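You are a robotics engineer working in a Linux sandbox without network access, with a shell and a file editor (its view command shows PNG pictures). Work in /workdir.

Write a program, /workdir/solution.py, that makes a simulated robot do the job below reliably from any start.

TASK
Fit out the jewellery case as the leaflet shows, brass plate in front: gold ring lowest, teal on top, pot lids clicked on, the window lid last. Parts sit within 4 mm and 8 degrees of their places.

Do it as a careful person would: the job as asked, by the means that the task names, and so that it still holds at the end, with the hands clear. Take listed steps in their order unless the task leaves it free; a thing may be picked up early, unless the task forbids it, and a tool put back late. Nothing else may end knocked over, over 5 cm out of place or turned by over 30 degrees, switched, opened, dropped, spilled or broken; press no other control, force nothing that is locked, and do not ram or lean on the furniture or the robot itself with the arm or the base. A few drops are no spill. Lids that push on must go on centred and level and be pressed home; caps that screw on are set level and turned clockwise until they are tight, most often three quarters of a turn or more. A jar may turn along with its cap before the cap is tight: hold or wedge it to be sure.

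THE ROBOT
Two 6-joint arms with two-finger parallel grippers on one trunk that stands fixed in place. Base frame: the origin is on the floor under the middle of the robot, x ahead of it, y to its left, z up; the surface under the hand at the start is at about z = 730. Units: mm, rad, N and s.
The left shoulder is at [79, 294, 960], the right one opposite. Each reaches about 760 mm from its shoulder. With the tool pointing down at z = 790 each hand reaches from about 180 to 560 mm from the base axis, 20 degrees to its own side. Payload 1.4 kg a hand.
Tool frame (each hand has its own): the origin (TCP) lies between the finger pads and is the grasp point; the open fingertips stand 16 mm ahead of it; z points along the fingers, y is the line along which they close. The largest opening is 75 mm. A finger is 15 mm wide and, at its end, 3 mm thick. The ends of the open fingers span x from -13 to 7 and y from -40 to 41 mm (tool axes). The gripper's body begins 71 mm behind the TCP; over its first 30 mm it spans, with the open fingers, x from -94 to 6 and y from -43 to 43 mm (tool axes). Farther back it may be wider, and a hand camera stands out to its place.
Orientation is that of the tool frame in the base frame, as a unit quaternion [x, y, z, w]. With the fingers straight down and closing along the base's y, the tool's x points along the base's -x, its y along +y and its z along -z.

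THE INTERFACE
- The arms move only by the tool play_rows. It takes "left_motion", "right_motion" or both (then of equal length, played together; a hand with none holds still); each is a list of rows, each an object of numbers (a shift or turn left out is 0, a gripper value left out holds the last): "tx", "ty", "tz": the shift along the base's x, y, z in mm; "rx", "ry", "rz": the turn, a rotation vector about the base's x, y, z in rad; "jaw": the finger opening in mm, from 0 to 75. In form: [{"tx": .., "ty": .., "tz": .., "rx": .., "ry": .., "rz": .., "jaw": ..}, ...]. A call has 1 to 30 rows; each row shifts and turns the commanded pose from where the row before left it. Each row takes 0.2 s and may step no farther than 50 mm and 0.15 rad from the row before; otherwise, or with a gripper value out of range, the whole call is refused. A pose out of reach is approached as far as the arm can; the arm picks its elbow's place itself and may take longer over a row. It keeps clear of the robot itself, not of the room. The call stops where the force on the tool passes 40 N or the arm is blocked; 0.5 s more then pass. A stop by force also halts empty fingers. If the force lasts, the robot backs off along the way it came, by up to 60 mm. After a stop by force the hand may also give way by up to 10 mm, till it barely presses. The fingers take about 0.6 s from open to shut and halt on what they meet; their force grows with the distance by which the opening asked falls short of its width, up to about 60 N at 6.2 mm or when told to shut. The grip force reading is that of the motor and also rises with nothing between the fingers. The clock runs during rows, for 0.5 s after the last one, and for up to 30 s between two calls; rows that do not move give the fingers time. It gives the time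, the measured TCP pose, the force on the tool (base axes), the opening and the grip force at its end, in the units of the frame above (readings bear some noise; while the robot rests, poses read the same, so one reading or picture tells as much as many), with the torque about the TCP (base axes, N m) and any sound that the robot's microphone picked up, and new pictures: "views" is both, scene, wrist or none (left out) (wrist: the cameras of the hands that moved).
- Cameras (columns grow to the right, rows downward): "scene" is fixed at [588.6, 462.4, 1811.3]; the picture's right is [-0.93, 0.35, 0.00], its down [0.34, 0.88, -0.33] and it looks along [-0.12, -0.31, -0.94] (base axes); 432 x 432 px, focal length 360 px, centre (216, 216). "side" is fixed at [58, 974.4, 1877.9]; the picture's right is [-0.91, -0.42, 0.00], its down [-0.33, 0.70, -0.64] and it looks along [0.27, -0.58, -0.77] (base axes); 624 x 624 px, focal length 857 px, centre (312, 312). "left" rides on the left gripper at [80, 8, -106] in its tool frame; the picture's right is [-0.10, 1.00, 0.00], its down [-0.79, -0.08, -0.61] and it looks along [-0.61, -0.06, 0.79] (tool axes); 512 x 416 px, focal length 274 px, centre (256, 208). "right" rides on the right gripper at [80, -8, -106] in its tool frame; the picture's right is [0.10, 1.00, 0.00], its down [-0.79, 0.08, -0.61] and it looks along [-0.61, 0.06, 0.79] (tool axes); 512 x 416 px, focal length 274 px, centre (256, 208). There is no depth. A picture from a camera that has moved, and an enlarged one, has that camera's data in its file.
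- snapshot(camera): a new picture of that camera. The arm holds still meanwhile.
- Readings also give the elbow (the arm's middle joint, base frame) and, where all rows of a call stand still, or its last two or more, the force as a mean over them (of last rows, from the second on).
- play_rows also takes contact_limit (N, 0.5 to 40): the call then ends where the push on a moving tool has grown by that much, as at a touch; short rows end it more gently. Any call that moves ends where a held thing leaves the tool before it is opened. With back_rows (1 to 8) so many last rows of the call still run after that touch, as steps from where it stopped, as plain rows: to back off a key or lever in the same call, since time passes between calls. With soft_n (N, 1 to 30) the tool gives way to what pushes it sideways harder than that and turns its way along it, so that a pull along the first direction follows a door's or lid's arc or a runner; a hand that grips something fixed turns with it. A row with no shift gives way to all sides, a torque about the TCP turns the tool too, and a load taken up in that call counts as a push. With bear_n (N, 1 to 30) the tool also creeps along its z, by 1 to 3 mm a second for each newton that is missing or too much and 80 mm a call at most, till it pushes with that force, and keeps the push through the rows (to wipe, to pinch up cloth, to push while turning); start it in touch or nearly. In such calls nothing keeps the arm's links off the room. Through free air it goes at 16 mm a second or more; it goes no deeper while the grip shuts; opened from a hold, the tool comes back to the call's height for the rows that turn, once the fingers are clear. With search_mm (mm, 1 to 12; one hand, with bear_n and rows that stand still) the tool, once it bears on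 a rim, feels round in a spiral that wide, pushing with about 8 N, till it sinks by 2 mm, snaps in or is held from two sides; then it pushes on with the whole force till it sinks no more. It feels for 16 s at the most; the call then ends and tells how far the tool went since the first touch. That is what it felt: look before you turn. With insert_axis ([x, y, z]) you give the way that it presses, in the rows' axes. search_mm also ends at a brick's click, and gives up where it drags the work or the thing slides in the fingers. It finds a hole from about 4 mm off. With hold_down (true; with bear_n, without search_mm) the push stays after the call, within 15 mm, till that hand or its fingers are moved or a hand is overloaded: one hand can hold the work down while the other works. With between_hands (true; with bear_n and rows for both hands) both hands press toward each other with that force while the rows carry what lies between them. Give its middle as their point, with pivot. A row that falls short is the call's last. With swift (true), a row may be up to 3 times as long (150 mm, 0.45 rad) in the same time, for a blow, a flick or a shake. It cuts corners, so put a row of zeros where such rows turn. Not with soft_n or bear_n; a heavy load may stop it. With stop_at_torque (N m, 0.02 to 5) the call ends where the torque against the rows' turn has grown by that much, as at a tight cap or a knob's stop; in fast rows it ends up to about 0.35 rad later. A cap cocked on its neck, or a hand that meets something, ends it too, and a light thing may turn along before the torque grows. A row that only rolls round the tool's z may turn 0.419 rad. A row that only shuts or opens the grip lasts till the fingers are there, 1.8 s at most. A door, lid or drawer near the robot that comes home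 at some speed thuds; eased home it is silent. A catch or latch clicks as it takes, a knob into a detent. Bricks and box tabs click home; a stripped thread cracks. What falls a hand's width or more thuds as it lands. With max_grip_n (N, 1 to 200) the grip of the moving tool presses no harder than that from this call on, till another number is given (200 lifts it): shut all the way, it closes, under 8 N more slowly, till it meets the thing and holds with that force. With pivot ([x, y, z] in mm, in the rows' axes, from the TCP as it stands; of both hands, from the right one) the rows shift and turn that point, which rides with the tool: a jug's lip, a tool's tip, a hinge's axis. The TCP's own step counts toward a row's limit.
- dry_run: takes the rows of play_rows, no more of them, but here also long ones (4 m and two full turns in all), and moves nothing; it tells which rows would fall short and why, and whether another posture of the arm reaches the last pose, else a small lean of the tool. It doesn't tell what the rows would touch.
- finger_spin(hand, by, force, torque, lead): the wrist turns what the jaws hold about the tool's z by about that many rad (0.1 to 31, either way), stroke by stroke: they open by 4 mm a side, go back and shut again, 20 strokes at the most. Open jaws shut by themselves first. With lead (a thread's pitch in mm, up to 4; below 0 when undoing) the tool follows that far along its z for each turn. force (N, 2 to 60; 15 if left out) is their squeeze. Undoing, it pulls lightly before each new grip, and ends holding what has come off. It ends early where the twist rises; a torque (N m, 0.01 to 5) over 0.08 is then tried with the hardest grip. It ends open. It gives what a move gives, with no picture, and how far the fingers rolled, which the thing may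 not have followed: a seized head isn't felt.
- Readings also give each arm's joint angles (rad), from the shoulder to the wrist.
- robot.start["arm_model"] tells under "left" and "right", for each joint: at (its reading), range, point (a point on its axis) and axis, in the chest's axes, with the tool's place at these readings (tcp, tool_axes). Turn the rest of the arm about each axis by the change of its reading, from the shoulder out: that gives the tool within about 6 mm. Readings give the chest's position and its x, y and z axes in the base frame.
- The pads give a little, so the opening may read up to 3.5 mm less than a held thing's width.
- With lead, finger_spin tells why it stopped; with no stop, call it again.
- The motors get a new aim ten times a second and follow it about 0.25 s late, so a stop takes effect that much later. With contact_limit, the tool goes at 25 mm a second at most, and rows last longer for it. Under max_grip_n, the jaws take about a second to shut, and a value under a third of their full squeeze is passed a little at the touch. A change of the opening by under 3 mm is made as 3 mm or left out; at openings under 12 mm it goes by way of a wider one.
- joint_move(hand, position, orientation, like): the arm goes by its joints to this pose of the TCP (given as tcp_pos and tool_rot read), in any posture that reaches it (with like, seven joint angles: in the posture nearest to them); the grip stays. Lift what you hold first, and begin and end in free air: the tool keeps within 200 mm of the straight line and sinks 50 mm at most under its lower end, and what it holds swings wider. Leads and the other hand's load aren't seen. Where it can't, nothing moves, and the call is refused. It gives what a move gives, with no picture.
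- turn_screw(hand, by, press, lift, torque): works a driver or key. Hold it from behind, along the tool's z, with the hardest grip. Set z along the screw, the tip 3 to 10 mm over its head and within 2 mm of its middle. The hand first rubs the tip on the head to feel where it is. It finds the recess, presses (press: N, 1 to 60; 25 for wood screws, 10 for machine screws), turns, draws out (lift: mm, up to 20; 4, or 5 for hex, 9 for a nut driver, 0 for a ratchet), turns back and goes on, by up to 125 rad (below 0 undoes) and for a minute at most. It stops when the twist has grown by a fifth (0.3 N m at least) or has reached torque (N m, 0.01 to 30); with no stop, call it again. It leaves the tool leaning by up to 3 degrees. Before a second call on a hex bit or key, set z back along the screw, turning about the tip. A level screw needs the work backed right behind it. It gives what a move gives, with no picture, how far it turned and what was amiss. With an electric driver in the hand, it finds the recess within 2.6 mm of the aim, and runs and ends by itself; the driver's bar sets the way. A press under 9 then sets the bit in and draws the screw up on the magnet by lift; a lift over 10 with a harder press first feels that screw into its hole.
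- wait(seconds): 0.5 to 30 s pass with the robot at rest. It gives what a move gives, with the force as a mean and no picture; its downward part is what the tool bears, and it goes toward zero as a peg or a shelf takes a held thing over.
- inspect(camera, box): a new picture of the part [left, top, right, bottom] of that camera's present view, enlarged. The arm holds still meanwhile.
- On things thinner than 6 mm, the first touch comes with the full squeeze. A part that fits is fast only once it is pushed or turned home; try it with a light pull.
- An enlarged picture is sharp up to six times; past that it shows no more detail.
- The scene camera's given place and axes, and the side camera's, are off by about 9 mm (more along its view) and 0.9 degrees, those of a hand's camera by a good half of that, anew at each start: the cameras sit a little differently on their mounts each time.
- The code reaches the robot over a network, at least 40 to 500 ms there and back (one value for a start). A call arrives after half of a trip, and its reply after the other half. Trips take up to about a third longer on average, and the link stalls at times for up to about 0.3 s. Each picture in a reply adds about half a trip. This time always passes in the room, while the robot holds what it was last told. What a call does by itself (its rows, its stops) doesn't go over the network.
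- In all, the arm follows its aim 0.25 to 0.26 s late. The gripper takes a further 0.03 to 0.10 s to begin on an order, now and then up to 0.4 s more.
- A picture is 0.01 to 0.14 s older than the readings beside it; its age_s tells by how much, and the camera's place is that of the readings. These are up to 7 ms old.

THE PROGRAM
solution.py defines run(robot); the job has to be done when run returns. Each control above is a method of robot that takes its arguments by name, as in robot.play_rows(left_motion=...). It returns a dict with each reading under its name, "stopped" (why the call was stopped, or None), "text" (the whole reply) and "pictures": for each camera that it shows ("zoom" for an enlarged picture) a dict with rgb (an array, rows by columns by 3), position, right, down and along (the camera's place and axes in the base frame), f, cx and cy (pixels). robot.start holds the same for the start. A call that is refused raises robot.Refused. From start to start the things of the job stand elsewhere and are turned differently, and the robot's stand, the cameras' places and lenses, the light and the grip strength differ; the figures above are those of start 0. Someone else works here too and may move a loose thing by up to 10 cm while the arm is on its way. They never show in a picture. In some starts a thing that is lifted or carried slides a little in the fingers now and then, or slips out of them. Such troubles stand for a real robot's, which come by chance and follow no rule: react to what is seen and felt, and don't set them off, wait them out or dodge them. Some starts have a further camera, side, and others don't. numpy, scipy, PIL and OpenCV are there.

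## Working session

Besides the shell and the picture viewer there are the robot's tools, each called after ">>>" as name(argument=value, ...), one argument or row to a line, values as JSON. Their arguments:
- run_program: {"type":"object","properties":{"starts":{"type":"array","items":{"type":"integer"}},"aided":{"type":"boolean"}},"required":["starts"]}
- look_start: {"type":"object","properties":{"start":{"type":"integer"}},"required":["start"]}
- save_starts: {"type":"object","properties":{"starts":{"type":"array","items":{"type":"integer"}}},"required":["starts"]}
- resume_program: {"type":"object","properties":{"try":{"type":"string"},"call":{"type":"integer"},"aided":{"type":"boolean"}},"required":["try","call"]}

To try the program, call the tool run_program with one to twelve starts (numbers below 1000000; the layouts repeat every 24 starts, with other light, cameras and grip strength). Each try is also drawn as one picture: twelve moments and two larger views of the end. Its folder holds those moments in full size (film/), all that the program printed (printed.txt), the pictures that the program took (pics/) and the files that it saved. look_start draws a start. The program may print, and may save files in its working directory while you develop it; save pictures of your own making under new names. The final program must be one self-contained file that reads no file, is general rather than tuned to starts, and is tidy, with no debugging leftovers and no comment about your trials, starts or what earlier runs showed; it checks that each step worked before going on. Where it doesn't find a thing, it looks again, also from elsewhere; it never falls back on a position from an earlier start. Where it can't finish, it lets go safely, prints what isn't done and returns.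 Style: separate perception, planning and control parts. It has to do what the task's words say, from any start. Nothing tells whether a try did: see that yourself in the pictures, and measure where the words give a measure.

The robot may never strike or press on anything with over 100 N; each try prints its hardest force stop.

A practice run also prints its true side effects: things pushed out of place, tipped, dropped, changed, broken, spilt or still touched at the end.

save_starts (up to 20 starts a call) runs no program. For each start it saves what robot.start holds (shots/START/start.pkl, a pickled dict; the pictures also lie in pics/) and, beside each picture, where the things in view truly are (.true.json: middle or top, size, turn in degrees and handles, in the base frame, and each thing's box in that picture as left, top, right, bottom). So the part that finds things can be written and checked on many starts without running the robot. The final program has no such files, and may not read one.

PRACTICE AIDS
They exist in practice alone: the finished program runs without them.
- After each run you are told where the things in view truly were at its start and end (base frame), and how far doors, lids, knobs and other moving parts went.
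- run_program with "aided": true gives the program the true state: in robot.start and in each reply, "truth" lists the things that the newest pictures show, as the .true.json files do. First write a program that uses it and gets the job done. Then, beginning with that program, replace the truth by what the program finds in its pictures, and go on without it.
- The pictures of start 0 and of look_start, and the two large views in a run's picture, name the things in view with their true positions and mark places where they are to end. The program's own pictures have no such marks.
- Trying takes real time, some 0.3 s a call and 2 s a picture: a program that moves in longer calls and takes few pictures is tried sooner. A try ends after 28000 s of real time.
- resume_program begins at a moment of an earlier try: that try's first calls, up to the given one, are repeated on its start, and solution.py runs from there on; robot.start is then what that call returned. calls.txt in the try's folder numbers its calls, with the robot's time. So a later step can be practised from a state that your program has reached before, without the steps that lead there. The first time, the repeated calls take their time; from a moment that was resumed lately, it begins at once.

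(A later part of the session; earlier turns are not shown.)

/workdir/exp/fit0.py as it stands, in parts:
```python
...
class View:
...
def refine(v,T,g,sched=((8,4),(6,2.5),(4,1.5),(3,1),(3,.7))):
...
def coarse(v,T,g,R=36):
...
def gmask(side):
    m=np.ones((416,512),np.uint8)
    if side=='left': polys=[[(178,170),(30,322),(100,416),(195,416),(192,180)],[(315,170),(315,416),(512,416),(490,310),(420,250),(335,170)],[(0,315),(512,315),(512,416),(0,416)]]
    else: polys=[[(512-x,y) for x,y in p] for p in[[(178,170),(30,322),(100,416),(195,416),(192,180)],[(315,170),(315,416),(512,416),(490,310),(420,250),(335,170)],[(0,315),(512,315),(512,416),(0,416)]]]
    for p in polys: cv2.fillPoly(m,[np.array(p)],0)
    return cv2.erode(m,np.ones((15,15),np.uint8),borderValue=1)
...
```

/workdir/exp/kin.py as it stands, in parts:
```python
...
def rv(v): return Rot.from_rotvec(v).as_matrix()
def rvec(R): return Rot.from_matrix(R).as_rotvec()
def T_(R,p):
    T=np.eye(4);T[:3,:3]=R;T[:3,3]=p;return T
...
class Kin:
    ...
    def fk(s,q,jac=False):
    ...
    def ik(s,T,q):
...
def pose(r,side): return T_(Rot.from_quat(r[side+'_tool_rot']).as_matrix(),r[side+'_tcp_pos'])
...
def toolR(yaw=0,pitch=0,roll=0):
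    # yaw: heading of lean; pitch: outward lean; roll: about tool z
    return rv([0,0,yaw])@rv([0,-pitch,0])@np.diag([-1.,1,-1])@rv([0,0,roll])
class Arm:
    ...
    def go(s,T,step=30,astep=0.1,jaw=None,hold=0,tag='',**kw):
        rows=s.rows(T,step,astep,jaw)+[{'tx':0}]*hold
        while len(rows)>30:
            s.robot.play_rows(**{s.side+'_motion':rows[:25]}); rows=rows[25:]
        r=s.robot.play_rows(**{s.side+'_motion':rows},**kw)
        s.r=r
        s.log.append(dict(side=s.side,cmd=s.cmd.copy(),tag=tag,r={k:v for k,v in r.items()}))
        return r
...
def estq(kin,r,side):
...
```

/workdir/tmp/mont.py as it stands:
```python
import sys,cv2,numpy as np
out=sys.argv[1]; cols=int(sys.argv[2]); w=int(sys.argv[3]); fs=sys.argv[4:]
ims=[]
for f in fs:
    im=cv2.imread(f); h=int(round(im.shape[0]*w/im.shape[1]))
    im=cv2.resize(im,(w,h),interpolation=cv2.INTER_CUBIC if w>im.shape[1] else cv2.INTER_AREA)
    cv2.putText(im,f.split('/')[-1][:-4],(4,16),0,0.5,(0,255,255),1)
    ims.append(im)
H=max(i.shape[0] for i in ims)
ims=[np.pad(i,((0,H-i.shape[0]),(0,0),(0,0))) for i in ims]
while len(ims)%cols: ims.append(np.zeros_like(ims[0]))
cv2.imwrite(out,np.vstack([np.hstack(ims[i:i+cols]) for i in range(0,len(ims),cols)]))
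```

```bash
cd /workdir; cat > exp/fit2.py <<'E'
from fit0 import *
np.set_printoptions(precision=2,suppress=True,linewidth=200)
def grav(kin,q):
    # rough gravity torque (Nm)
    T,J,P=kin.fk(q,True);A=J[3:].T
    ms=[(1.3,(P[1]+P[2])/2,1),(1.0,(P[2]+P[3])/2,2),(.45,(P[3]+P[4])/2,3),(.4,P[5],4),(.7,(T@[-40,0,-80,1])[:3],5)]
    tau=np.zeros(6)
    for m,c,k in ms:
        for j in range(k+1): tau[j]+=np.cross(c-P[j],[0,0,-9.81*m])@A[j]/1000
    return tau
for run in sys.argv[1:]:
    start,C,out=pickle.load(open(run+'/fit2.pkl','rb'))
    for side in('left','right'):
        kin=Kin(start,side);D=[]
        for e,T,sc,n in out:
            if e['side']!=side or sc<150: continue
            q=estq(kin,e['r'],side);v=View(e['r']['pictures'][side])
            qc,_=kin.ik(e['cmd'],q)
            D.append((q,T,np.linalg.inv(kin.fk(q))@v.T,grav(kin,q),qc-q))
        M=np.array([d[2] for d in D]);M0=T_(Rot.from_matrix(M[:,:3,:3]).mean().as_matrix(),M[:,:3,3].mean(0))
        print(run,side,len(D),'mount',M0[:3,3],M[:,:3,3].std(0),M0[:3,:3].T.round(4).tolist())
        def res(x,use):
            o=[]
            Cc=C@T_(rv([0,0,x[14]]),[x[12],x[13],0])
            for q,T,_,tau,lag in D:
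                dq=x[:6]+use[0]*x[15:21]*tau+use[1]*x[21:27]*np.tanh(lag/0.005)+use[2]*x[27:33]*np.tanh(tau/0.03)
                P=kin.fk(q+dq)@M0@T_(rv(x[9:12]),x[6:9])
                E=Cc@T@np.linalg.inv(P)
                c=(Cc@[0,0,30,1])[:3]
                o.append(np.r_[E[:3,:3]@c+E[:3,3]-c,rvec(E[:3,:3])*200])
            return np.array(o)
        pr=np.r_[[.04]*6,[4]*3,[.01]*3,1,1,.01,[.005]*3,[.02]*3,[.01]*6,[.01]*6]
        for use in((0,0,0),(1,0,0),(0,1,0),(1,1,0),(1,0,1),(1,1,1)):
            s=least_squares(lambda x:np.r_[res(x*pr,use).ravel()/.3,x],np.zeros(33));x=s.x*pr
            print(use,'rms',res(x,use).std(0),'off',x[:6]*1e3,'cam',x[6:9],x[9:12]*1e3)
            if use in((1,1,1),(1,0,1),(1,0,0)):print('     flex',x[15:21]*1e3,'lagplay',x[21:27]*1e3,'gravplay',x[27:33]*1e3)
E
cd exp; python3 fit2.py ../runs/009_start7 ../runs/009_start8
```

```text
../runs/009_start7 left 26 mount [  79.48    8.11 -106.16] [0.18 0.13 0.15] [[-0.098, 0.9952, 0.001], [-0.7882, -0.077, -0.6106], [-0.6076, -0.0606, 0.7919]]
(0, 0, 0) rms [0.82 1.15 0.71 0.85 0.78 0.75] off [  0.01   4.07   7.3  -46.04 -13.73  -1.94] cam [ 1.83  1.24 -3.75] [-8.31  5.86  2.86]
(1, 0, 0) rms [0.72 0.99 0.53 0.78 0.68 0.74] off [  0.89 -29.62  20.49 -37.52 -11.46  -2.11] cam [ 2.22 -1.34  0.18] [-7.18  3.86  0.96]
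     flex [ 0.    2.   -1.65 15.11 20.93  8.46] lagplay [0. 0. 0. 0. 0. 0.] gravplay [0. 0. 0. 0. 0. 0.]
(0, 1, 0) rms [0.6  0.65 0.65 0.63 0.54 0.43] off [  1.5    5.16  -1.81 -38.81 -12.96  -1.86] cam [ 2.24  0.69 -1.69] [-7.8   5.8   2.43]
(1, 1, 0) rms [0.53 0.46 0.51 0.62 0.5  0.43] off [  1.98 -19.25   9.92 -36.02 -11.31  -2.05] cam [ 2.44 -0.57  0.28] [-7.54  4.42  1.18]
(1, 0, 1) rms [0.62 0.98 0.52 0.78 0.65 0.73] off [  1.06 -26.71  23.84 -38.88 -11.67  -1.91] cam [ 2.25 -1.1  -0.08] [-7.81  4.18  1.16]
     flex [ 0.    1.89 -2.36 12.2  41.99  0.48] lagplay [-0. -0.  0. -0.  0. -0.] gravplay [-0.   -1.69  1.49  1.48 -2.74  2.97]
(1, 1, 1) rms [0.44 0.47 0.51 0.61 0.47 0.42] off [  2.13 -16.92  15.99 -38.04 -11.44  -2.  ] cam [ 2.48 -0.3  -0.06] [-7.8   4.62  1.3 ]
     flex [ 0.    1.52 -2.18  6.34 13.03 -0.13] lagplay [-3.41 -1.07 -0.03 -0.96 -3.12 -1.78] gravplay [ 0.   -1.06  1.    1.97 -1.28 -1.18]
../runs/009_start7 right 13 mount [  78.77   -8.03 -105.12] [0.26 0.41 0.2 ] [[0.097, 0.9953, -0.002], [-0.7878, 0.0755, -0.6113], [-0.6082, 0.0608, 0.7914]]
(0, 0, 0) rms [1.44 1.23 1.08 0.54 0.54 0.84] off [ -5.67  14.72  -4.8   28.5   27.55 -50.85] cam [-1.59 -0.22 -2.89] [-5.    7.21  3.16]
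(1, 0, 0) rms [1.43 1.13 0.85 0.66 0.42 0.85] off [ -6.7   14.07  25.64  31.03  27.75 -53.92] cam [-1.26 -1.81 -1.05] [-6.2   8.    3.21]
     flex [-0.    0.33 -8.12 17.81  2.54 -2.72] lagplay [0. 0. 0. 0. 0. 0.] gravplay [0. 0. 0. 0. 0. 0.]
(0, 1, 0) rms [0.85 0.77 0.86 0.47 0.57 0.44] off [ -5.12  17.92  -7.61  29.04  27.03 -47.58] cam [-1.44  0.22 -3.13] [-5.15  6.09  2.39]
(1, 1, 0) rms [0.77 0.67 0.82 0.51 0.45 0.45] off [ -4.79   8.56  10.45  26.3   28.75 -46.57] cam [-1.37 -0.51 -1.71] [-5.87  6.97  3.08]
(1, 0, 1) rms [1.23 1.06 0.94 0.64 0.51 0.8 ] off [ -6.05  11.52  25.58  29.01  29.65 -52.19] cam [-1.28 -2.15 -0.84] [-5.6   8.6   3.81]
     flex [ -0.     0.37  -8.29  18.35 -50.44  -0.53] lagplay [ 0. -0. -0.  0.  0.  0.] gravplay [-0.    0.72  1.6   1.74  6.3  -2.98]
(1, 1, 1) rms [0.68 0.66 0.83 0.49 0.47 0.43] off [ -4.63   6.24  10.33  24.21  29.46 -46.36] cam [-1.4  -0.72 -1.48] [-5.01  7.36  3.41]
     flex [  0.     0.73  -3.58  13.39 -32.03  -0.94] lagplay [-3.86 -2.3  -1.26  0.46 -2.16 -2.79] gravplay [-0.    0.39  0.65  1.42  2.96 -6.99]
../runs/009_start8 left 26 mount [  79.69    7.64 -106.19] [0.15 0.2  0.18] [[-0.0974, 0.9952, 0.0007], [-0.7869, -0.0766, -0.6123], [-0.6093, -0.0601, 0.7907]]
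(0, 0, 0) rms [0.79 1.28 0.67 0.53 0.62 0.71] off [  6.77   3.46  -0.09 -64.28 -22.64 -38.03] cam [-0.65  2.37 -8.99] [-4.83  0.35  3.78]
(1, 0, 0) rms [0.79 1.24 0.55 0.51 0.62 0.72] off [  6.43 -28.85  13.22 -64.03 -23.09 -38.78] cam [-0.57  0.48 -5.97] [-3.12  0.27  3.71]
     flex [ 0.    1.57 -0.2   7.35 14.48 33.66] lagplay [0. 0. 0. 0. 0. 0.] gravplay [0. 0. 0. 0. 0. 0.]
(0, 1, 0) rms [0.39 0.68 0.68 0.44 0.41 0.52] off [  6.76   2.75  -2.78 -61.16 -22.19 -38.28] cam [-0.34  1.69 -8.34] [-4.47  0.18  3.37]
(1, 1, 0) rms [0.38 0.54 0.51 0.54 0.44 0.52] off [  6.3  -29.25  13.49 -63.14 -22.61 -39.12] cam [-0.39  0.45 -6.24] [-3.35  0.23  3.52]
(1, 0, 1) rms [0.75 1.24 0.55 0.53 0.61 0.63] off [  6.52 -25.89  17.9  -69.52 -23.23 -38.14] cam [-0.57  0.44 -6.3 ] [-3.71  0.52  3.85]
     flex [ 0.    1.5  -1.29  5.18 10.11  1.57] lagplay [ 0.  0.  0.  0. -0.  0.] gravplay [ 0.   -1.62  1.12  6.61  0.36 12.96]
(1, 1, 1) rms [0.35 0.5  0.51 0.54 0.45 0.46] off [  6.29 -25.82  15.03 -67.78 -22.89 -38.88] cam [-0.4   0.49 -6.53] [-3.54  0.51  3.74]
     flex [-0.    1.61 -0.94  3.61 -8.57  1.02] lagplay [-2.81 -0.44 -0.54 -1.04 -3.25 -1.27] gravplay [ 0.   -1.61  0.94  5.3   1.01  8.71]
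../runs/009_start8 right 15 mount [  80.24   -7.2  -105.74] [0.36 0.32 0.16] [[0.0976, 0.9952, 0.0007], [-0.7873, 0.0777, -0.6116], [-0.6088, 0.0592, 0.7911]]
(0, 0, 0) rms [1.29 1.18 0.77 0.82 0.53 0.65] off [  0.83  16.56 -11.09 -30.14 -17.67   7.93] cam [-0.31  1.55  7.32] [-10.33 -10.21  -7.17]
(1, 0, 0) rms [1.13 1.25 0.73 0.8  0.54 0.65] off [  0.84  -0.59   7.66 -30.69 -16.49   8.12] cam [-0.35  0.97  8.23] [-9.44 -9.31 -6.43]
     flex [-0.    0.76 -1.52 -3.01 13.31 25.61] lagplay [0. 0. 0. 0. 0. 0.] gravplay [0. 0. 0. 0. 0. 0.]
(0, 1, 0) rms [0.58 0.47 0.46 0.59 0.36 0.48] off [  0.95  10.05  -1.59 -35.83 -17.59   8.74] cam [0.08 0.9  7.2 ] [-6.9  -9.68 -7.07]
(1, 1, 0) rms [0.51 0.48 0.39 0.53 0.34 0.48] off [  2.54  -8.63  11.16 -38.09 -14.69  11.62] cam [-0.28  0.51  7.98] [-6.5  -8.5  -5.58]
(1, 0, 1) rms [1.1  1.15 0.72 0.79 0.53 0.65] off [  0.5    3.41   2.67 -28.26 -16.98   7.21] cam [-0.26  1.19  7.71] [-9.56 -9.34 -6.61]
     flex [-0.    0.63 -1.12 -4.13 39.84  1.12] lagplay [ 0.  0.  0.  0. -0.  0.] gravplay [ 0.    0.22  0.17 -1.77 -3.4   9.71]
(1, 1, 1) rms [0.5  0.44 0.38 0.54 0.33 0.45] off [  2.42  -6.46   8.34 -34.76 -14.69  11.41] cam [-0.22  0.52  7.81] [-7.02 -8.46 -5.62]
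     flex [ 0.    0.97 -0.46  0.24  6.3   0.8 ] lagplay [-4.1  -2.27 -1.49 -0.18 -2.61 -1.3 ] gravplay [-0.   -0.4   0.52 -2.18 -1.05  6.41]
```

```bash
cd /workdir; cat > exp/e4.py <<'E'
def run(robot):
    log=[]; t0=time.time()
    tr={t['name']:t for t in robot.start['truth']}
    c=np.array(tr['walnut jewellery case']['centre'])
    L=Arm(robot,'left',log);R=Arm(robot,'right',log)
    p=robot.start['pictures']
    def proj(c,P):
        d=np.array(P)-c['position']; z=d@c['along']
        return np.array([c['cx']+c['f']*(d@c['right'])/z, c['cy']+c['f']*(d@c['down'])/z])
    def zoom(cam,pic,P,h,tag,a):
        u=proj(pic,P);h=h*pic['f']/np.linalg.norm(P-pic['position']);H,W=pic['rgb'].shape[:2]
        b=[int(max(0,u[0]-h)),int(max(0,u[1]-h*H/W)),int(min(W,u[0]+h)),int(min(H,u[1]+h*H/W))]
        try:
            r=robot.inspect(camera=cam,box=b); log.append(dict(tag=tag,side=a.side,r=dict(r),state=dict(a.r,pictures=None)))
            cv2.imwrite(f'{tag}.png',r['pictures']['zoom']['rgb'][:,:,::-1])
        except robot.Refused as e: print(tag,e)
    R.go(T_(toolR(-0.3,0),[300,-350,980]))
    cam=p['scene']['position']
    P=np.array([cam[0]-20,cam[1]+120,1080.])
    L.go(T_(toolR(0,0.6),[420,200,1080]))
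    ray=(P-cam)/np.linalg.norm(P-cam)
    z=np.array([1,-0.2,0.]);z-=ray*(z@ray);z/=np.linalg.norm(z)
    R0=np.array([ray,np.cross(z,ray),z]).T
    for k,roll in enumerate((0,np.pi/2,-np.pi/2)):
        if k==2: L.go(T_(R0,P))
        for jaw in (75,30) if k<2 else (0,):
            L.go(T_(R0@rv([0,0,roll]),P),jaw=jaw,hold=5);M=pose(L.r,'left')
            zoom('scene',p['scene'],(M@[-20*(k>0),0,-25,1])[:3],75,f'g{k}_{jaw}',L)
        zoom('scene',p['scene'],(M@[-20,0,-110,1])[:3],170,f'G{k}',L)
    L.go(T_(R0,P),jaw=75)
    L.go(T_(toolR(0,0.6),[420,200,1080]))
    # fingers against the lid
    for a,pp in ((L,c+[-70,0,170]),(R,c+[-100,-250,170])):
        a.go(T_(toolR(0,0),pp),hold=4)
        for jaw in (75,60,45,30,15,0,75):
            a.go(a.cmd,jaw=jaw,hold=5,views='wrist',tag='jaw')
    # close-ups
    L.go(T_(toolR(0,0),c+[-100,0,150]),jaw=75)
    def close(a,T,pts,tag):
        a.go(T,hold=5,views='wrist',tag=tag);pic=a.r['pictures'][a.side]
        for i,(P,h) in enumerate(pts): zoom(a.side,pic,np.array(P),h,f'{tag}_{i}',a)
    close(L,T_(toolR(0,0.2),c+[-20,0,110]),[(c+[78,38,0],45),(c+[40,0,-22],50)],'rib')
    close(L,T_(toolR(0,0.1,1.5),c+[-40,40,120]),[(c+[0,-112,0],45)],'rib2')
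    L.go(T_(toolR(0,0),c+[-100,0,170]))
    d=np.array(tr['long divider']['centre']);w=np.array(tr['window lid']['centre'])
    close(L,T_(toolR(0,0.4),d+[10,-20,120]),[(d+[0,-38,0],45),(d+[-40,0,0],45)],'div')
    close(L,T_(toolR(0,0.5),w+[-10,0,100]),[(w+[0,0,5],45),(w+[-85,-120,-10],45)],'knob')
    d=np.array(tr['black ring post']['centre'])
    close(L,T_(toolR(0,0.3),d+[40,0,110]),[(d,45)],'post')
    d=np.array(tr['gold band ring']['centre'])
    close(L,T_(toolR(0,0.3),d+[40,0,110]),[(d,30)],'ring')
    d=np.array(tr['white earring pot']['centre'])
    close(R,T_(toolR(0,0.45),d+[-60,0,110]),[(d,45),(d+[-110,0,-10],45)],'pot')
    print(time.time()-t0)
    pickle.dump((robot.start,log),open('log.pkl','wb'))
E
(echo "import cv2"; cat exp/kin.py exp/e4.py) > solution.py
```

```text
(no output)
```

>>> run_program(
  starts=[23],
  aided=true,
)

```text
start 23: the program ran to its end; ended at 112 s after 54 calls; force stops 0; side effects: none; picture: runs/010_start23/film.png
truly, at the start (base frame, mm): walnut jewellery case middle [538.0, 176.0, 764.0], turned -90.0 degrees; long divider middle [428.0, 456.0, 758.0], turned -90.0 degrees; short divider middle [388.0, 456.0, 758.0], turned -90.0 degrees; short divider middle [348.0, 456.0, 758.0], turned -90.0 degrees; pink ring roll middle [674.0, -190.0, 752.0], turned -126.0 degrees; pink ring roll middle [351.0, 3.0, 754.0], turned 1.0 degrees; pink ring roll middle [422.0, -270.0, 754.0], turned 86.0 degrees; blue watch pillow middle [598.0, -161.0, 754.0], turned -84.0 degrees; black ring post middle [381.0, 331.0, 758.0], turned 128.0 degrees; gold band ring middle [379.0, 153.0, 740.0], turned 159.0 degrees; silver band ring middle [380.0, 76.0, 740.0], turned -90.0 degrees; teal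 band ring middle [379.0, 196.0, 740.0], turned -90.0 degrees; white earring pot middle [495.0, -99.0, 752.0], turned -90.0 degrees; red earring pot middle [496.0, -184.0, 752.0], turned -90.0 degrees; green earring pot middle [495.0, -14.0, 752.0], turned -90.0 degrees; window lid middle [563.0, 457.0, 755.0], turned -90.0 degrees
truly, at the end (base frame, mm): walnut jewellery case middle [538.0, 176.0, 764.0], turned -90.0 degrees; long divider middle [428.0, 456.0, 758.0], turned -90.0 degrees; short divider middle [388.0, 456.0, 758.0], turned -90.0 degrees; short divider middle [348.0, 456.0, 758.0], turned -90.0 degrees; pink ring roll middle [674.0, -190.0, 752.0], turned -126.0 degrees; pink ring roll middle [351.0, 3.0, 754.0], turned 1.0 degrees; pink ring roll middle [422.0, -270.0, 754.0], turned 86.0 degrees; blue watch pillow middle [598.0, -161.0, 754.0], turned -84.0 degrees; black ring post middle [381.0, 331.0, 758.0], turned 128.0 degrees; gold band ring middle [379.0, 153.0, 740.0], turned 159.0 degrees; silver band ring middle [380.0, 76.0, 740.0], turned -90.0 degrees; teal band ring middle [379.0, 196.0, 740.0], turned -90.0 degrees; white earring pot middle [495.0, -99.0, 752.0], turned -90.0 degrees; red earring pot middle [496.0, -184.0, 752.0], turned -90.0 degrees; green earring pot middle [495.0, -14.0, 752.0], turned -90.0 degrees; window lid middle [563.0, 457.0, 755.0], turned -90.0 degrees
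knob_1 -17 is not a number from 0 to 416
131.12824749946594
```

```bash
cd /workdir; cd runs/010_start23; python3 ../../tmp/mont.py ../../tmp/m.png 4 480 g0_75.png g0_30.png g1_75.png g2_0.png G0.png G1.png G2.png g1_30.png;  python3 ../../tmp/mont.py ../../tmp/m2.png 4 480 rib*.png div*.png knob*.png post*.png ring*.png pot*.png
```

```text
(no output)
```

View /workdir/tmp/m.png

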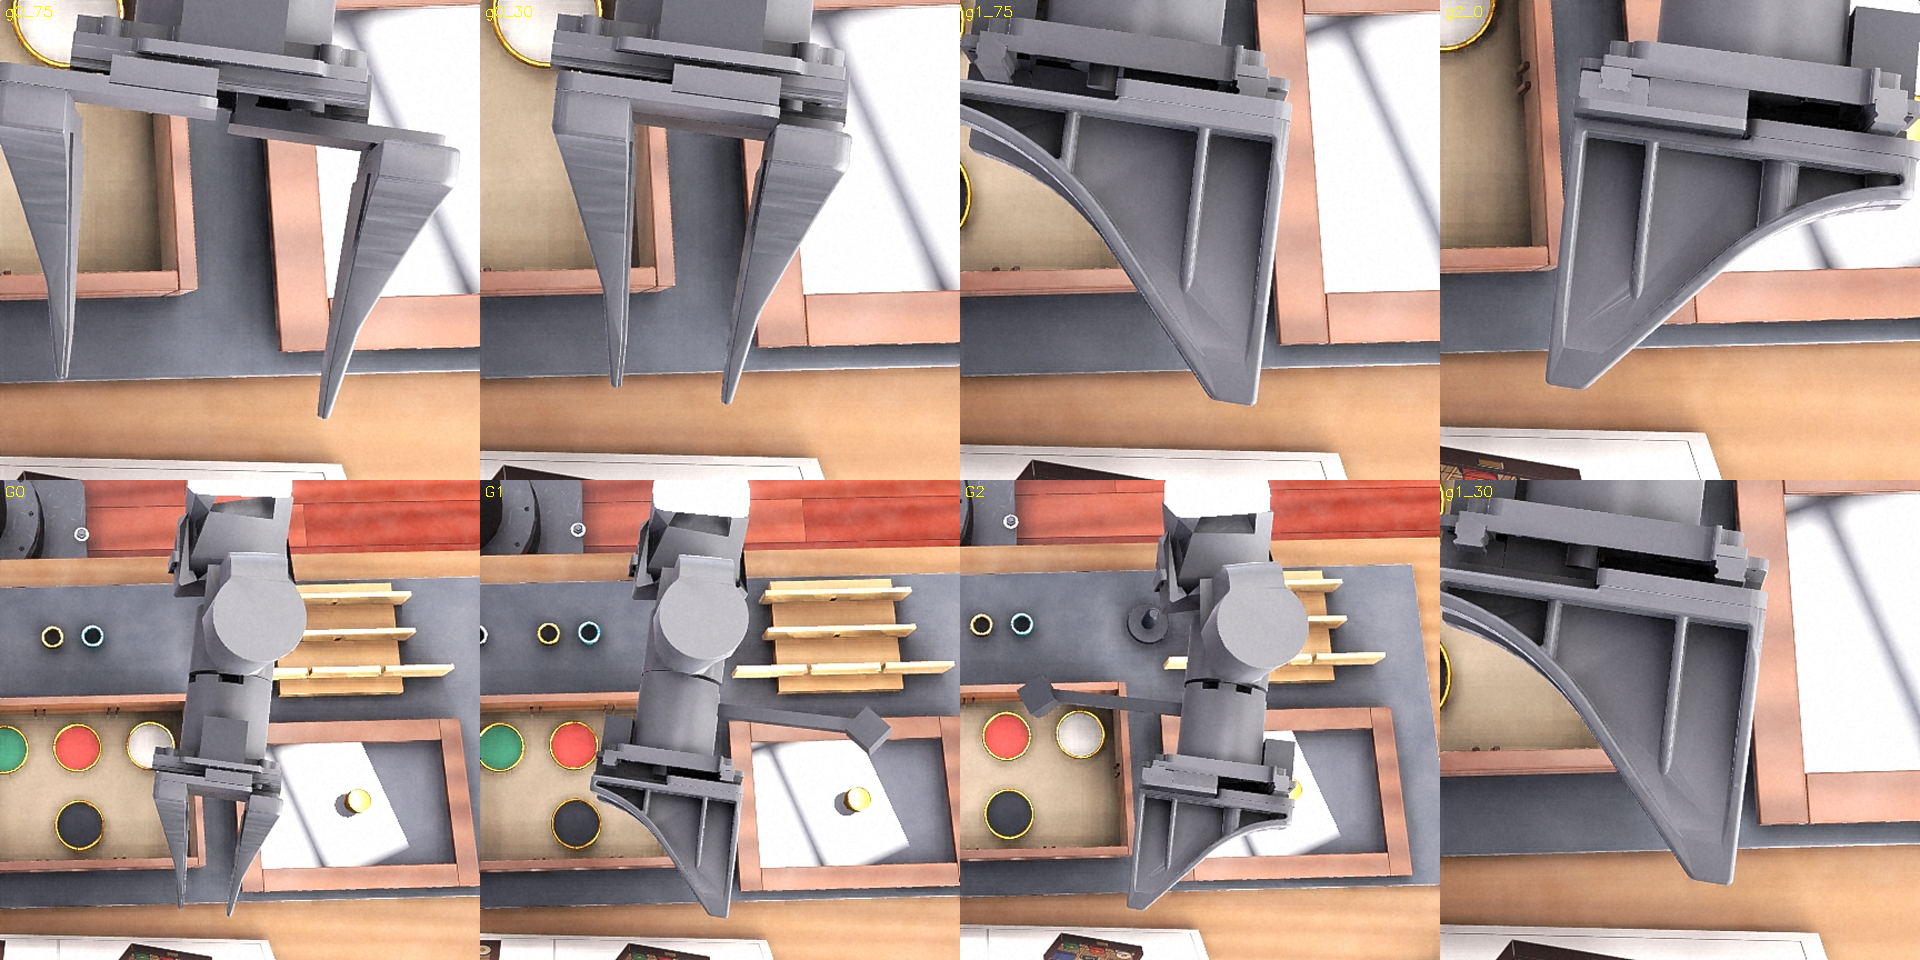

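View /workdir/tmp/m2.png

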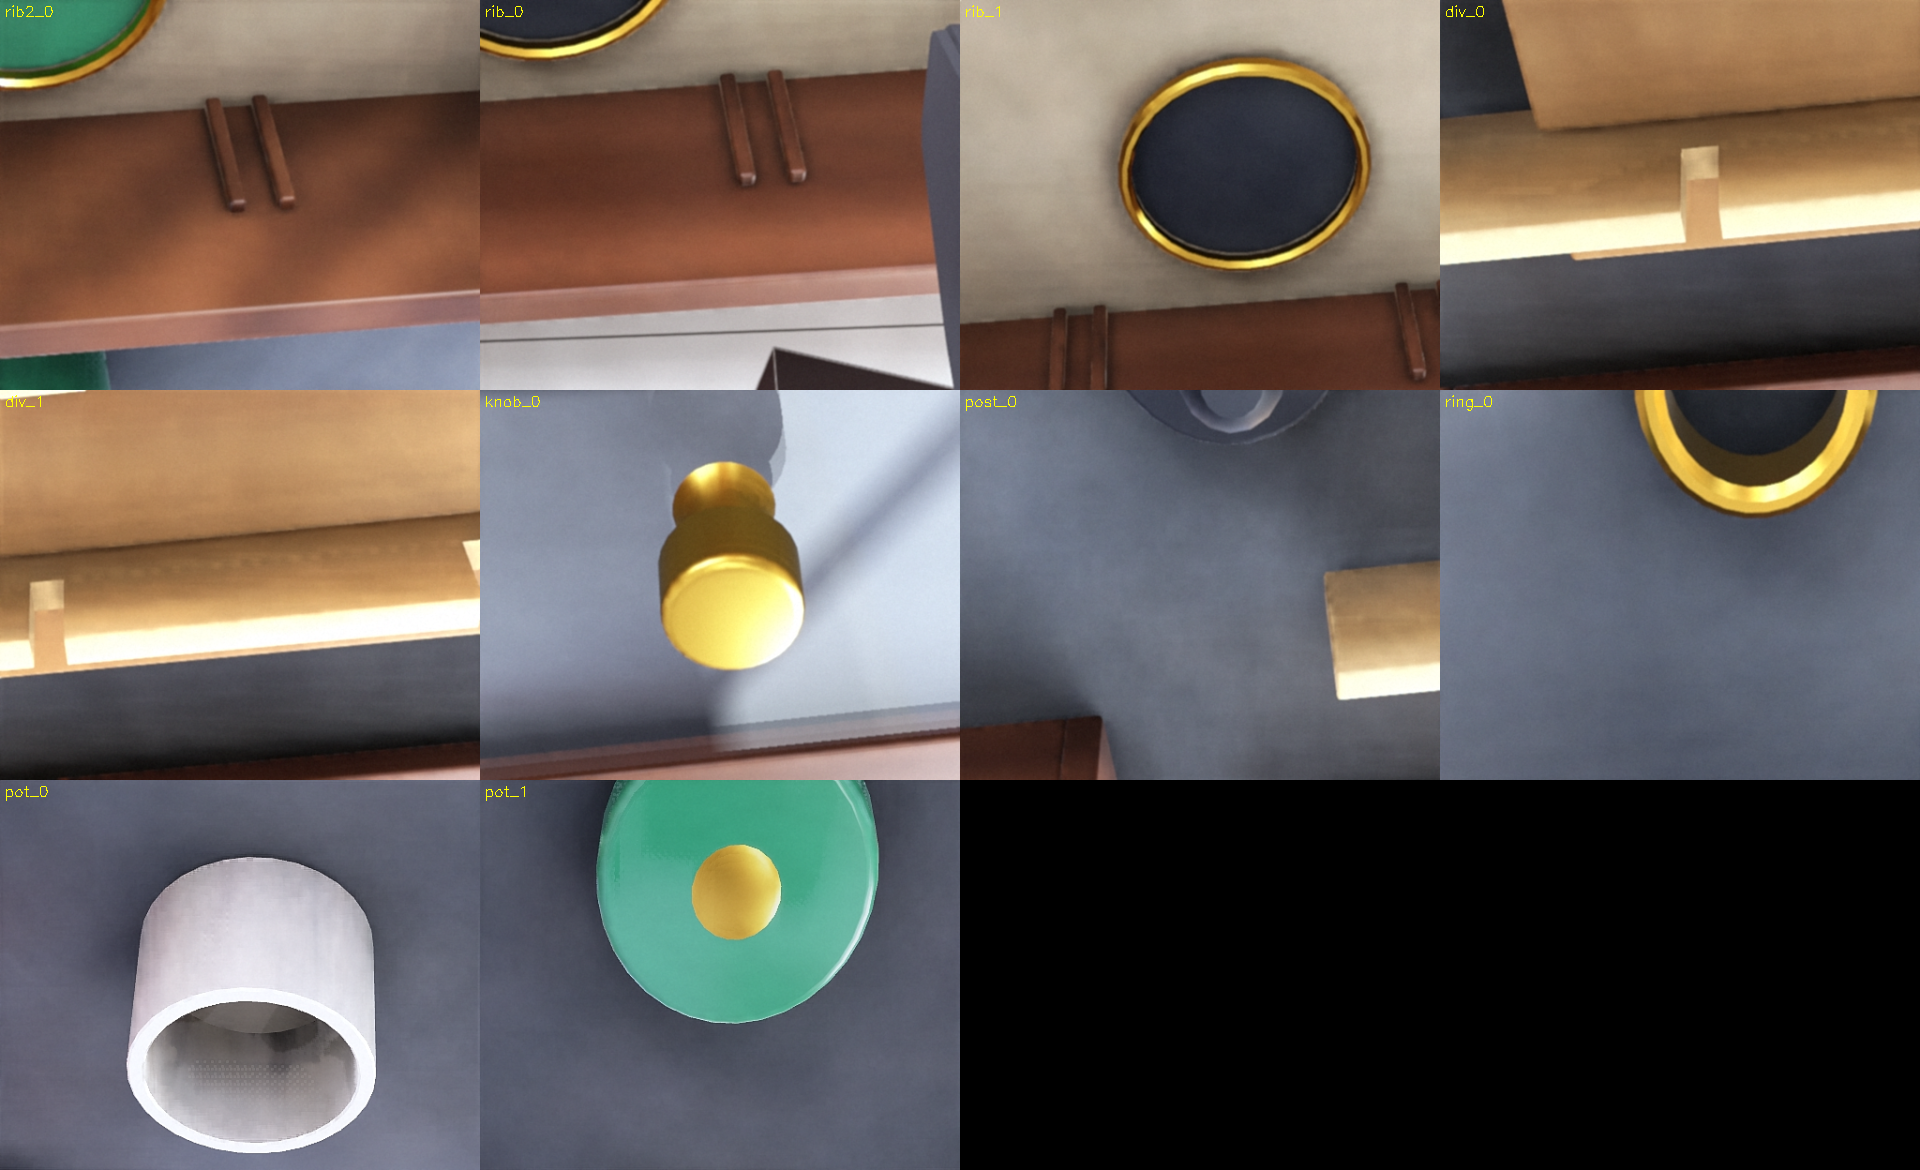

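```bash
cd /workdir/exp; cat > rect.py <<'E'
from fit0 import *
def ortho(v,T,O,ex,ey,xr,yr,k=8,grid=10,Tcam=None):
    # picture resampled on plane O+x ex+y ey (frame T)
    xs=np.arange(xr[0],xr[1],1/k);ys=np.arange(yr[0],yr[1],1/k)
    X,Y=np.meshgrid(xs,ys);P=np.array(O)+X[...,None]*np.array(ex)+Y[...,None]*np.array(ey)
    u=v.proj(P@T[:3,:3].T+T[:3,3],Tcam).astype(np.float32)
    im=cv2.remap(v.rgb[:,:,::-1].copy(),u[...,0],u[...,1],cv2.INTER_CUBIC);o=im.copy()
    for x in range(int(np.ceil(xr[0]/grid))*grid,xr[1],grid):
        cv2.line(o,(int((x-xr[0])*k),0),(int((x-xr[0])*k),im.shape[0]),(0,255,255),1);cv2.putText(im,str(x),(int((x-xr[0])*k)+2,12),0,.45,(255,0,0),1);cv2.putText(o,str(x),(int((x-xr[0])*k)+2,12),0,.45,(255,0,0),1)
    for y in range(int(np.ceil(yr[0]/grid))*grid,yr[1],grid):
        cv2.line(o,(0,int((y-yr[0])*k)),(im.shape[1],int((y-yr[0])*k)),(0,255,255),1);cv2.putText(im,str(y),(2,int((y-yr[0])*k)-2),0,.45,(255,0,0),1);cv2.putText(o,str(y),(2,int((y-yr[0])*k)-2),0,.45,(255,0,0),1)
    return cv2.addWeighted(im,.6,o,.4,0)
def hcat(ims):
    H=max(i.shape[0] for i in ims);return np.hstack([np.pad(i,((0,H-i.shape[0]),(0,4),(0,0))) for i in ims])
E
cat > g1.py <<'E'
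from rect import *
start,log=pickle.load(open('../runs/010_start23/log.pkl','rb'))
E={e['tag']:e for e in log}
def get(t): return View(E[t]['r']['pictures']['zoom']),pose(E[t]['state'],'left'),E[t]['state']['left_finger_gap']
ims=[]
v,M,g=get('g2_0');print(g,np.linalg.inv(M)@np.r_[v.T[:3,3],1])
ims.append(ortho(v,M,(0,0,0),(1,0,0),(0,0,1),(-105,25),(-95,35),7))
v,M,g=get('g0_30');print(g,np.linalg.inv(M)@np.r_[v.T[:3,3],1])
ims.append(ortho(v,M,(0,0,0),(0,1,0),(0,0,1),(-70,70),(-95,35),7))
cv2.imwrite('../tmp/m.png',hcat(ims))
ims=[]
for t in('G2','G0'):
    v,M,g=get(t)
    ims.append(ortho(v,M,(0,0,0) if t=='G2' else (-44,0,0),(1,0,0) if t=='G2' else (0,1,0),(0,0,1),(-130,130) if t=='G2' else (-100,100),(-290,40),3,20))
cv2.imwrite('../tmp/m2.png',hcat(ims))
E
python3 g1.py
```

```text
0.0 [ -10.61435669 -745.46896957   11.97208618    1.        ]
30.1 [-764.24036312   -5.53889828  -15.66199163    1.        ]
```

View /workdir/tmp/m.png

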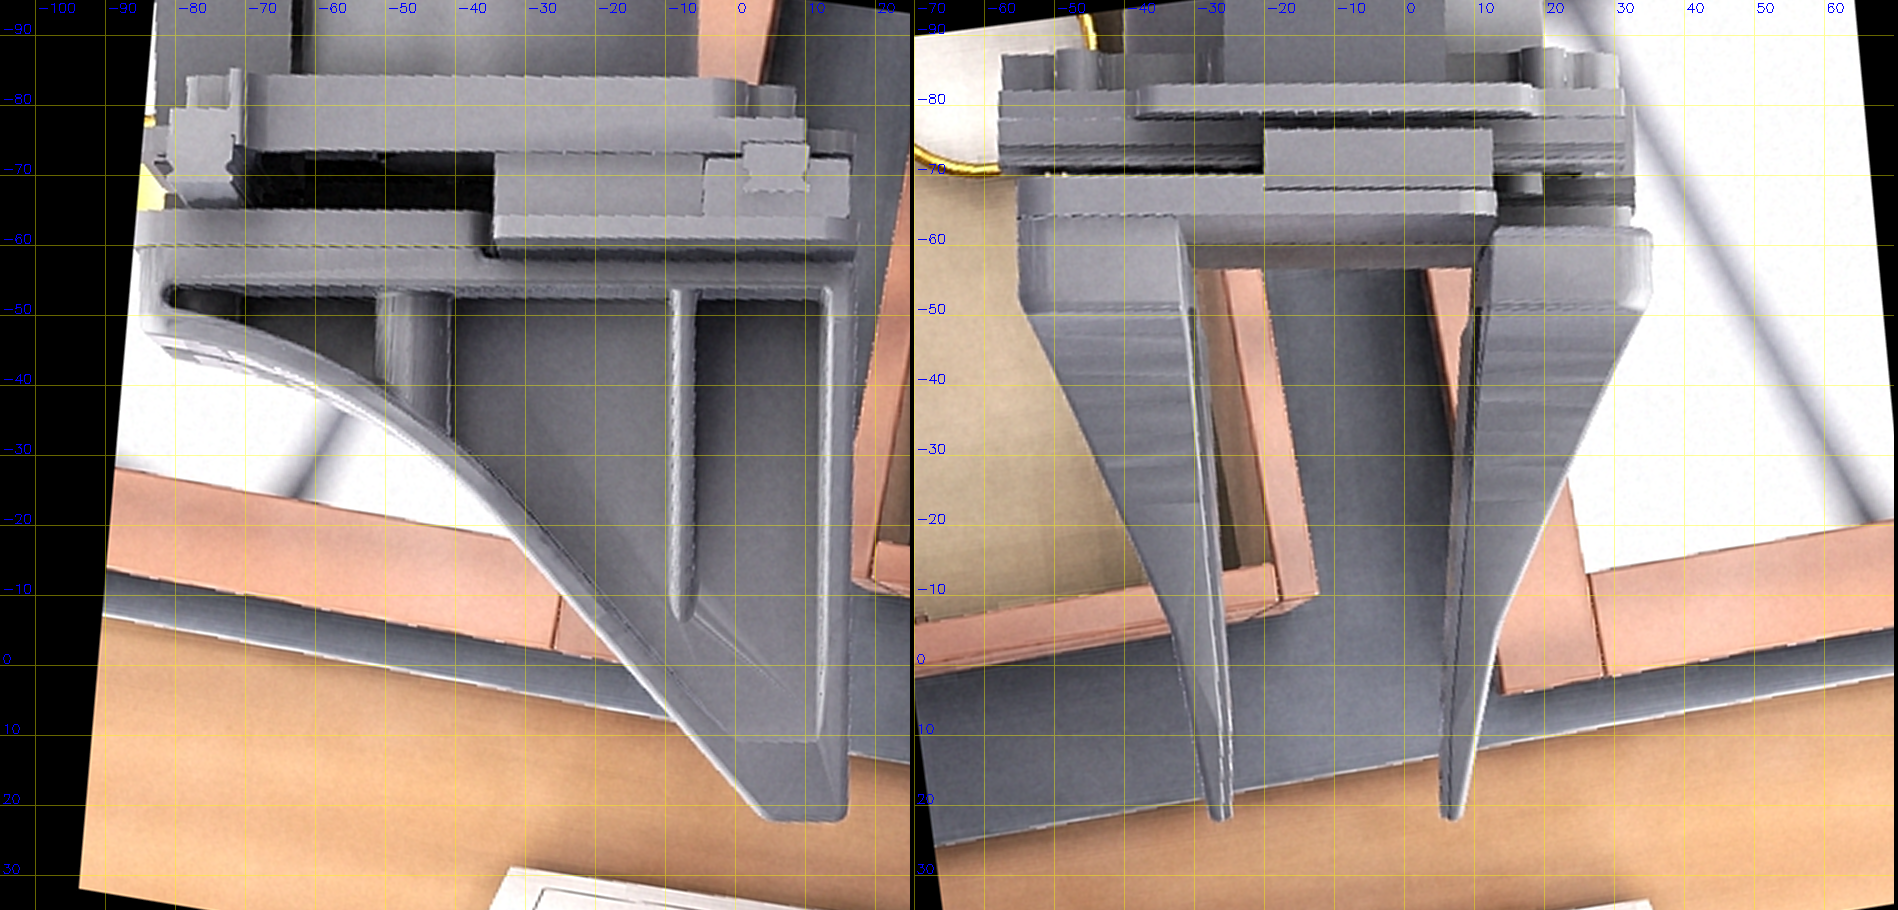

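View /workdir/tmp/m2.png

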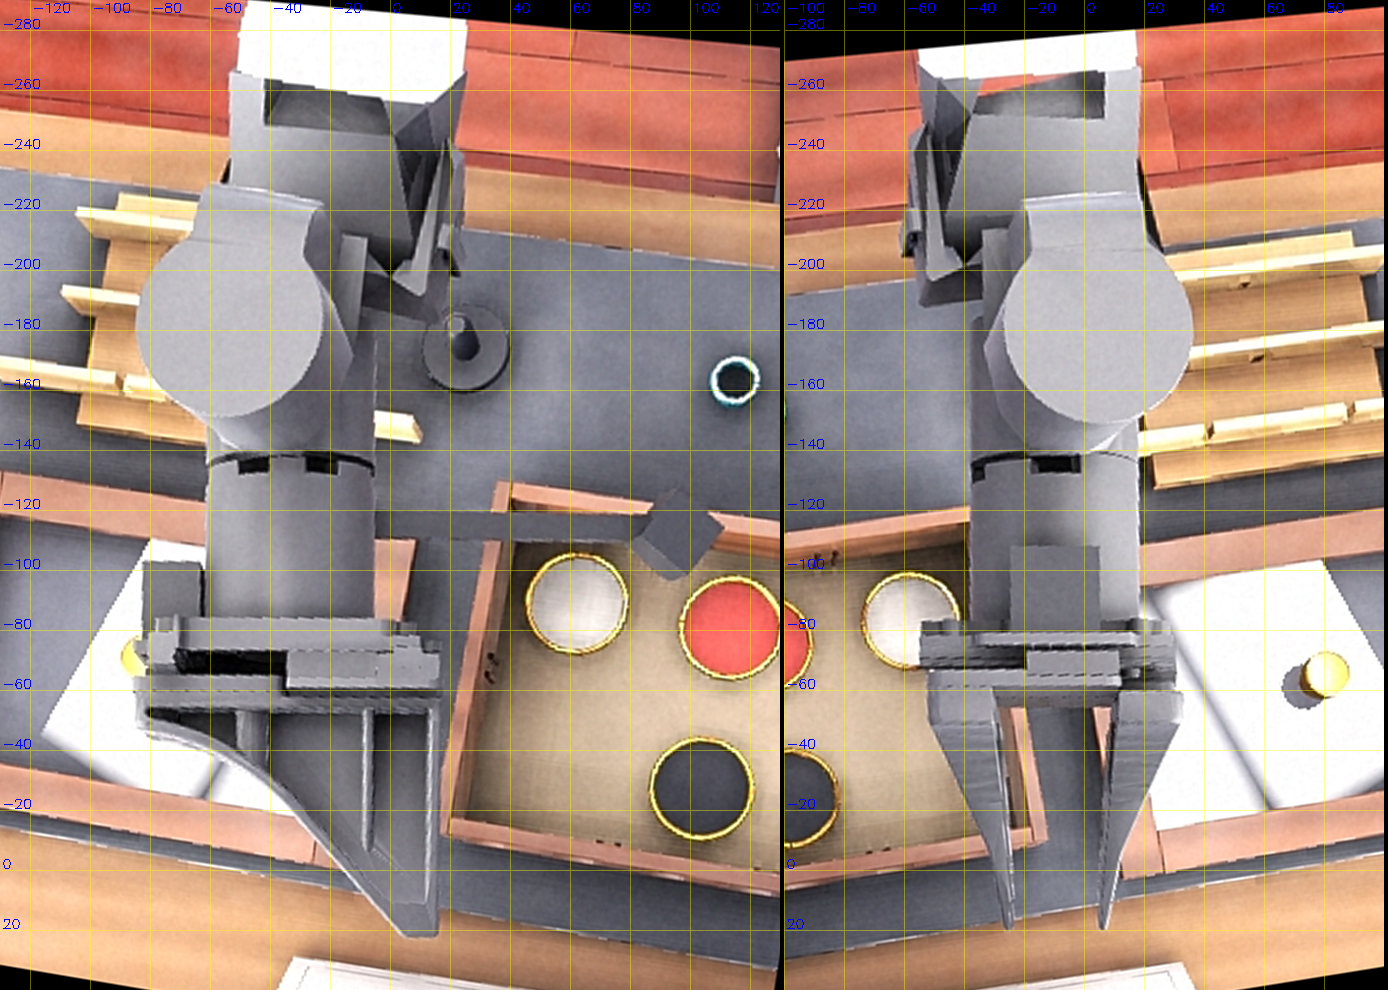

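```bash
cd /workdir/exp; cat > g2.py <<'E'
from rect import *
start,log=pickle.load(open('../runs/010_start23/log.pkl','rb'))
E={e['tag']:e for e in log}
G=dict(ox=85,oy=120,ix=77,iy=112,h=55.6,zf=6,sx=39.75,sy=76.3,bx=39.75,ro=25.5,ri=22.8,zr=7.6)
C=T_(np.eye(3),[539,176,736]);I=np.eye(4)
def cam(t):
    v=View(E[t]['r']['pictures']['left']);v.mask=gmask('left')
    T,sc,m=coarse(v,np.linalg.inv(C)@v.T,G);T,sc,m=refine(v,T,G);print(t,sc,len(m[0]),np.linalg.inv(np.linalg.inv(C)@v.T)@T);return T
ims=[]
T=cam('rib');v=View(E['rib_0']['r']['pictures']['zoom'])
ims.append(ortho(v,I,(74.5,0,0),(0,1,0),(0,0,-1),(20,60),(-60,0),12,5,T))
ims.append(ortho(v,I,(0,0,6),(0,1,0),(1,0,0),(20,60),(55,95),12,5,T))
v=View(E['rib_1']['r']['pictures']['zoom'])
ims.append(ortho(v,I,(0,0,6),(0,1,0),(1,0,0),(-32,32),(8,72),12,5,T))
T=cam('rib2');v=View(E['rib2_0']['r']['pictures']['zoom'])
ims2=[ortho(v,I,(0,-109.5,0),(1,0,0),(0,0,-1),(-20,20),(-60,0),12,5,T),ortho(v,I,(0,0,6),(1,0,0),(0,-1,0),(-20,20),(90,130),12,5,T)]
print(T[:3,3])
cv2.imwrite('../tmp/m.png',hcat(ims));cv2.imwrite('../tmp/m2.png',hcat(ims2))
E
python3 g2.py
```

```text
rib 306.6674222461332 429 [[ 9.99939521e-01 -1.40177910e-04  1.09970685e-02 -1.16082875e+01]
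 [-8.78602718e-05  9.99785043e-01  2.07330467e-02  3.37988483e-01]
 [-1.09976110e-02 -2.07327590e-02  9.99724565e-01  1.55229738e+00]
 [ 0.00000000e+00  0.00000000e+00  0.00000000e+00  1.00000000e+00]]
rib2 270.5131262213587 394 [[ 9.99720186e-01 -2.07788780e-03  2.35633733e-02 -8.27708338e+00]
 [ 2.58547743e-03  9.99764827e-01 -2.15315029e-02  8.39849580e+00]
 [-2.35130918e-02  2.15864006e-02  9.99490451e-01  2.58984829e+00]
 [ 0.00000000e+00  0.00000000e+00  0.00000000e+00  1.00000000e+00]]
[-56.22603582 114.87708081 247.93290987]
```

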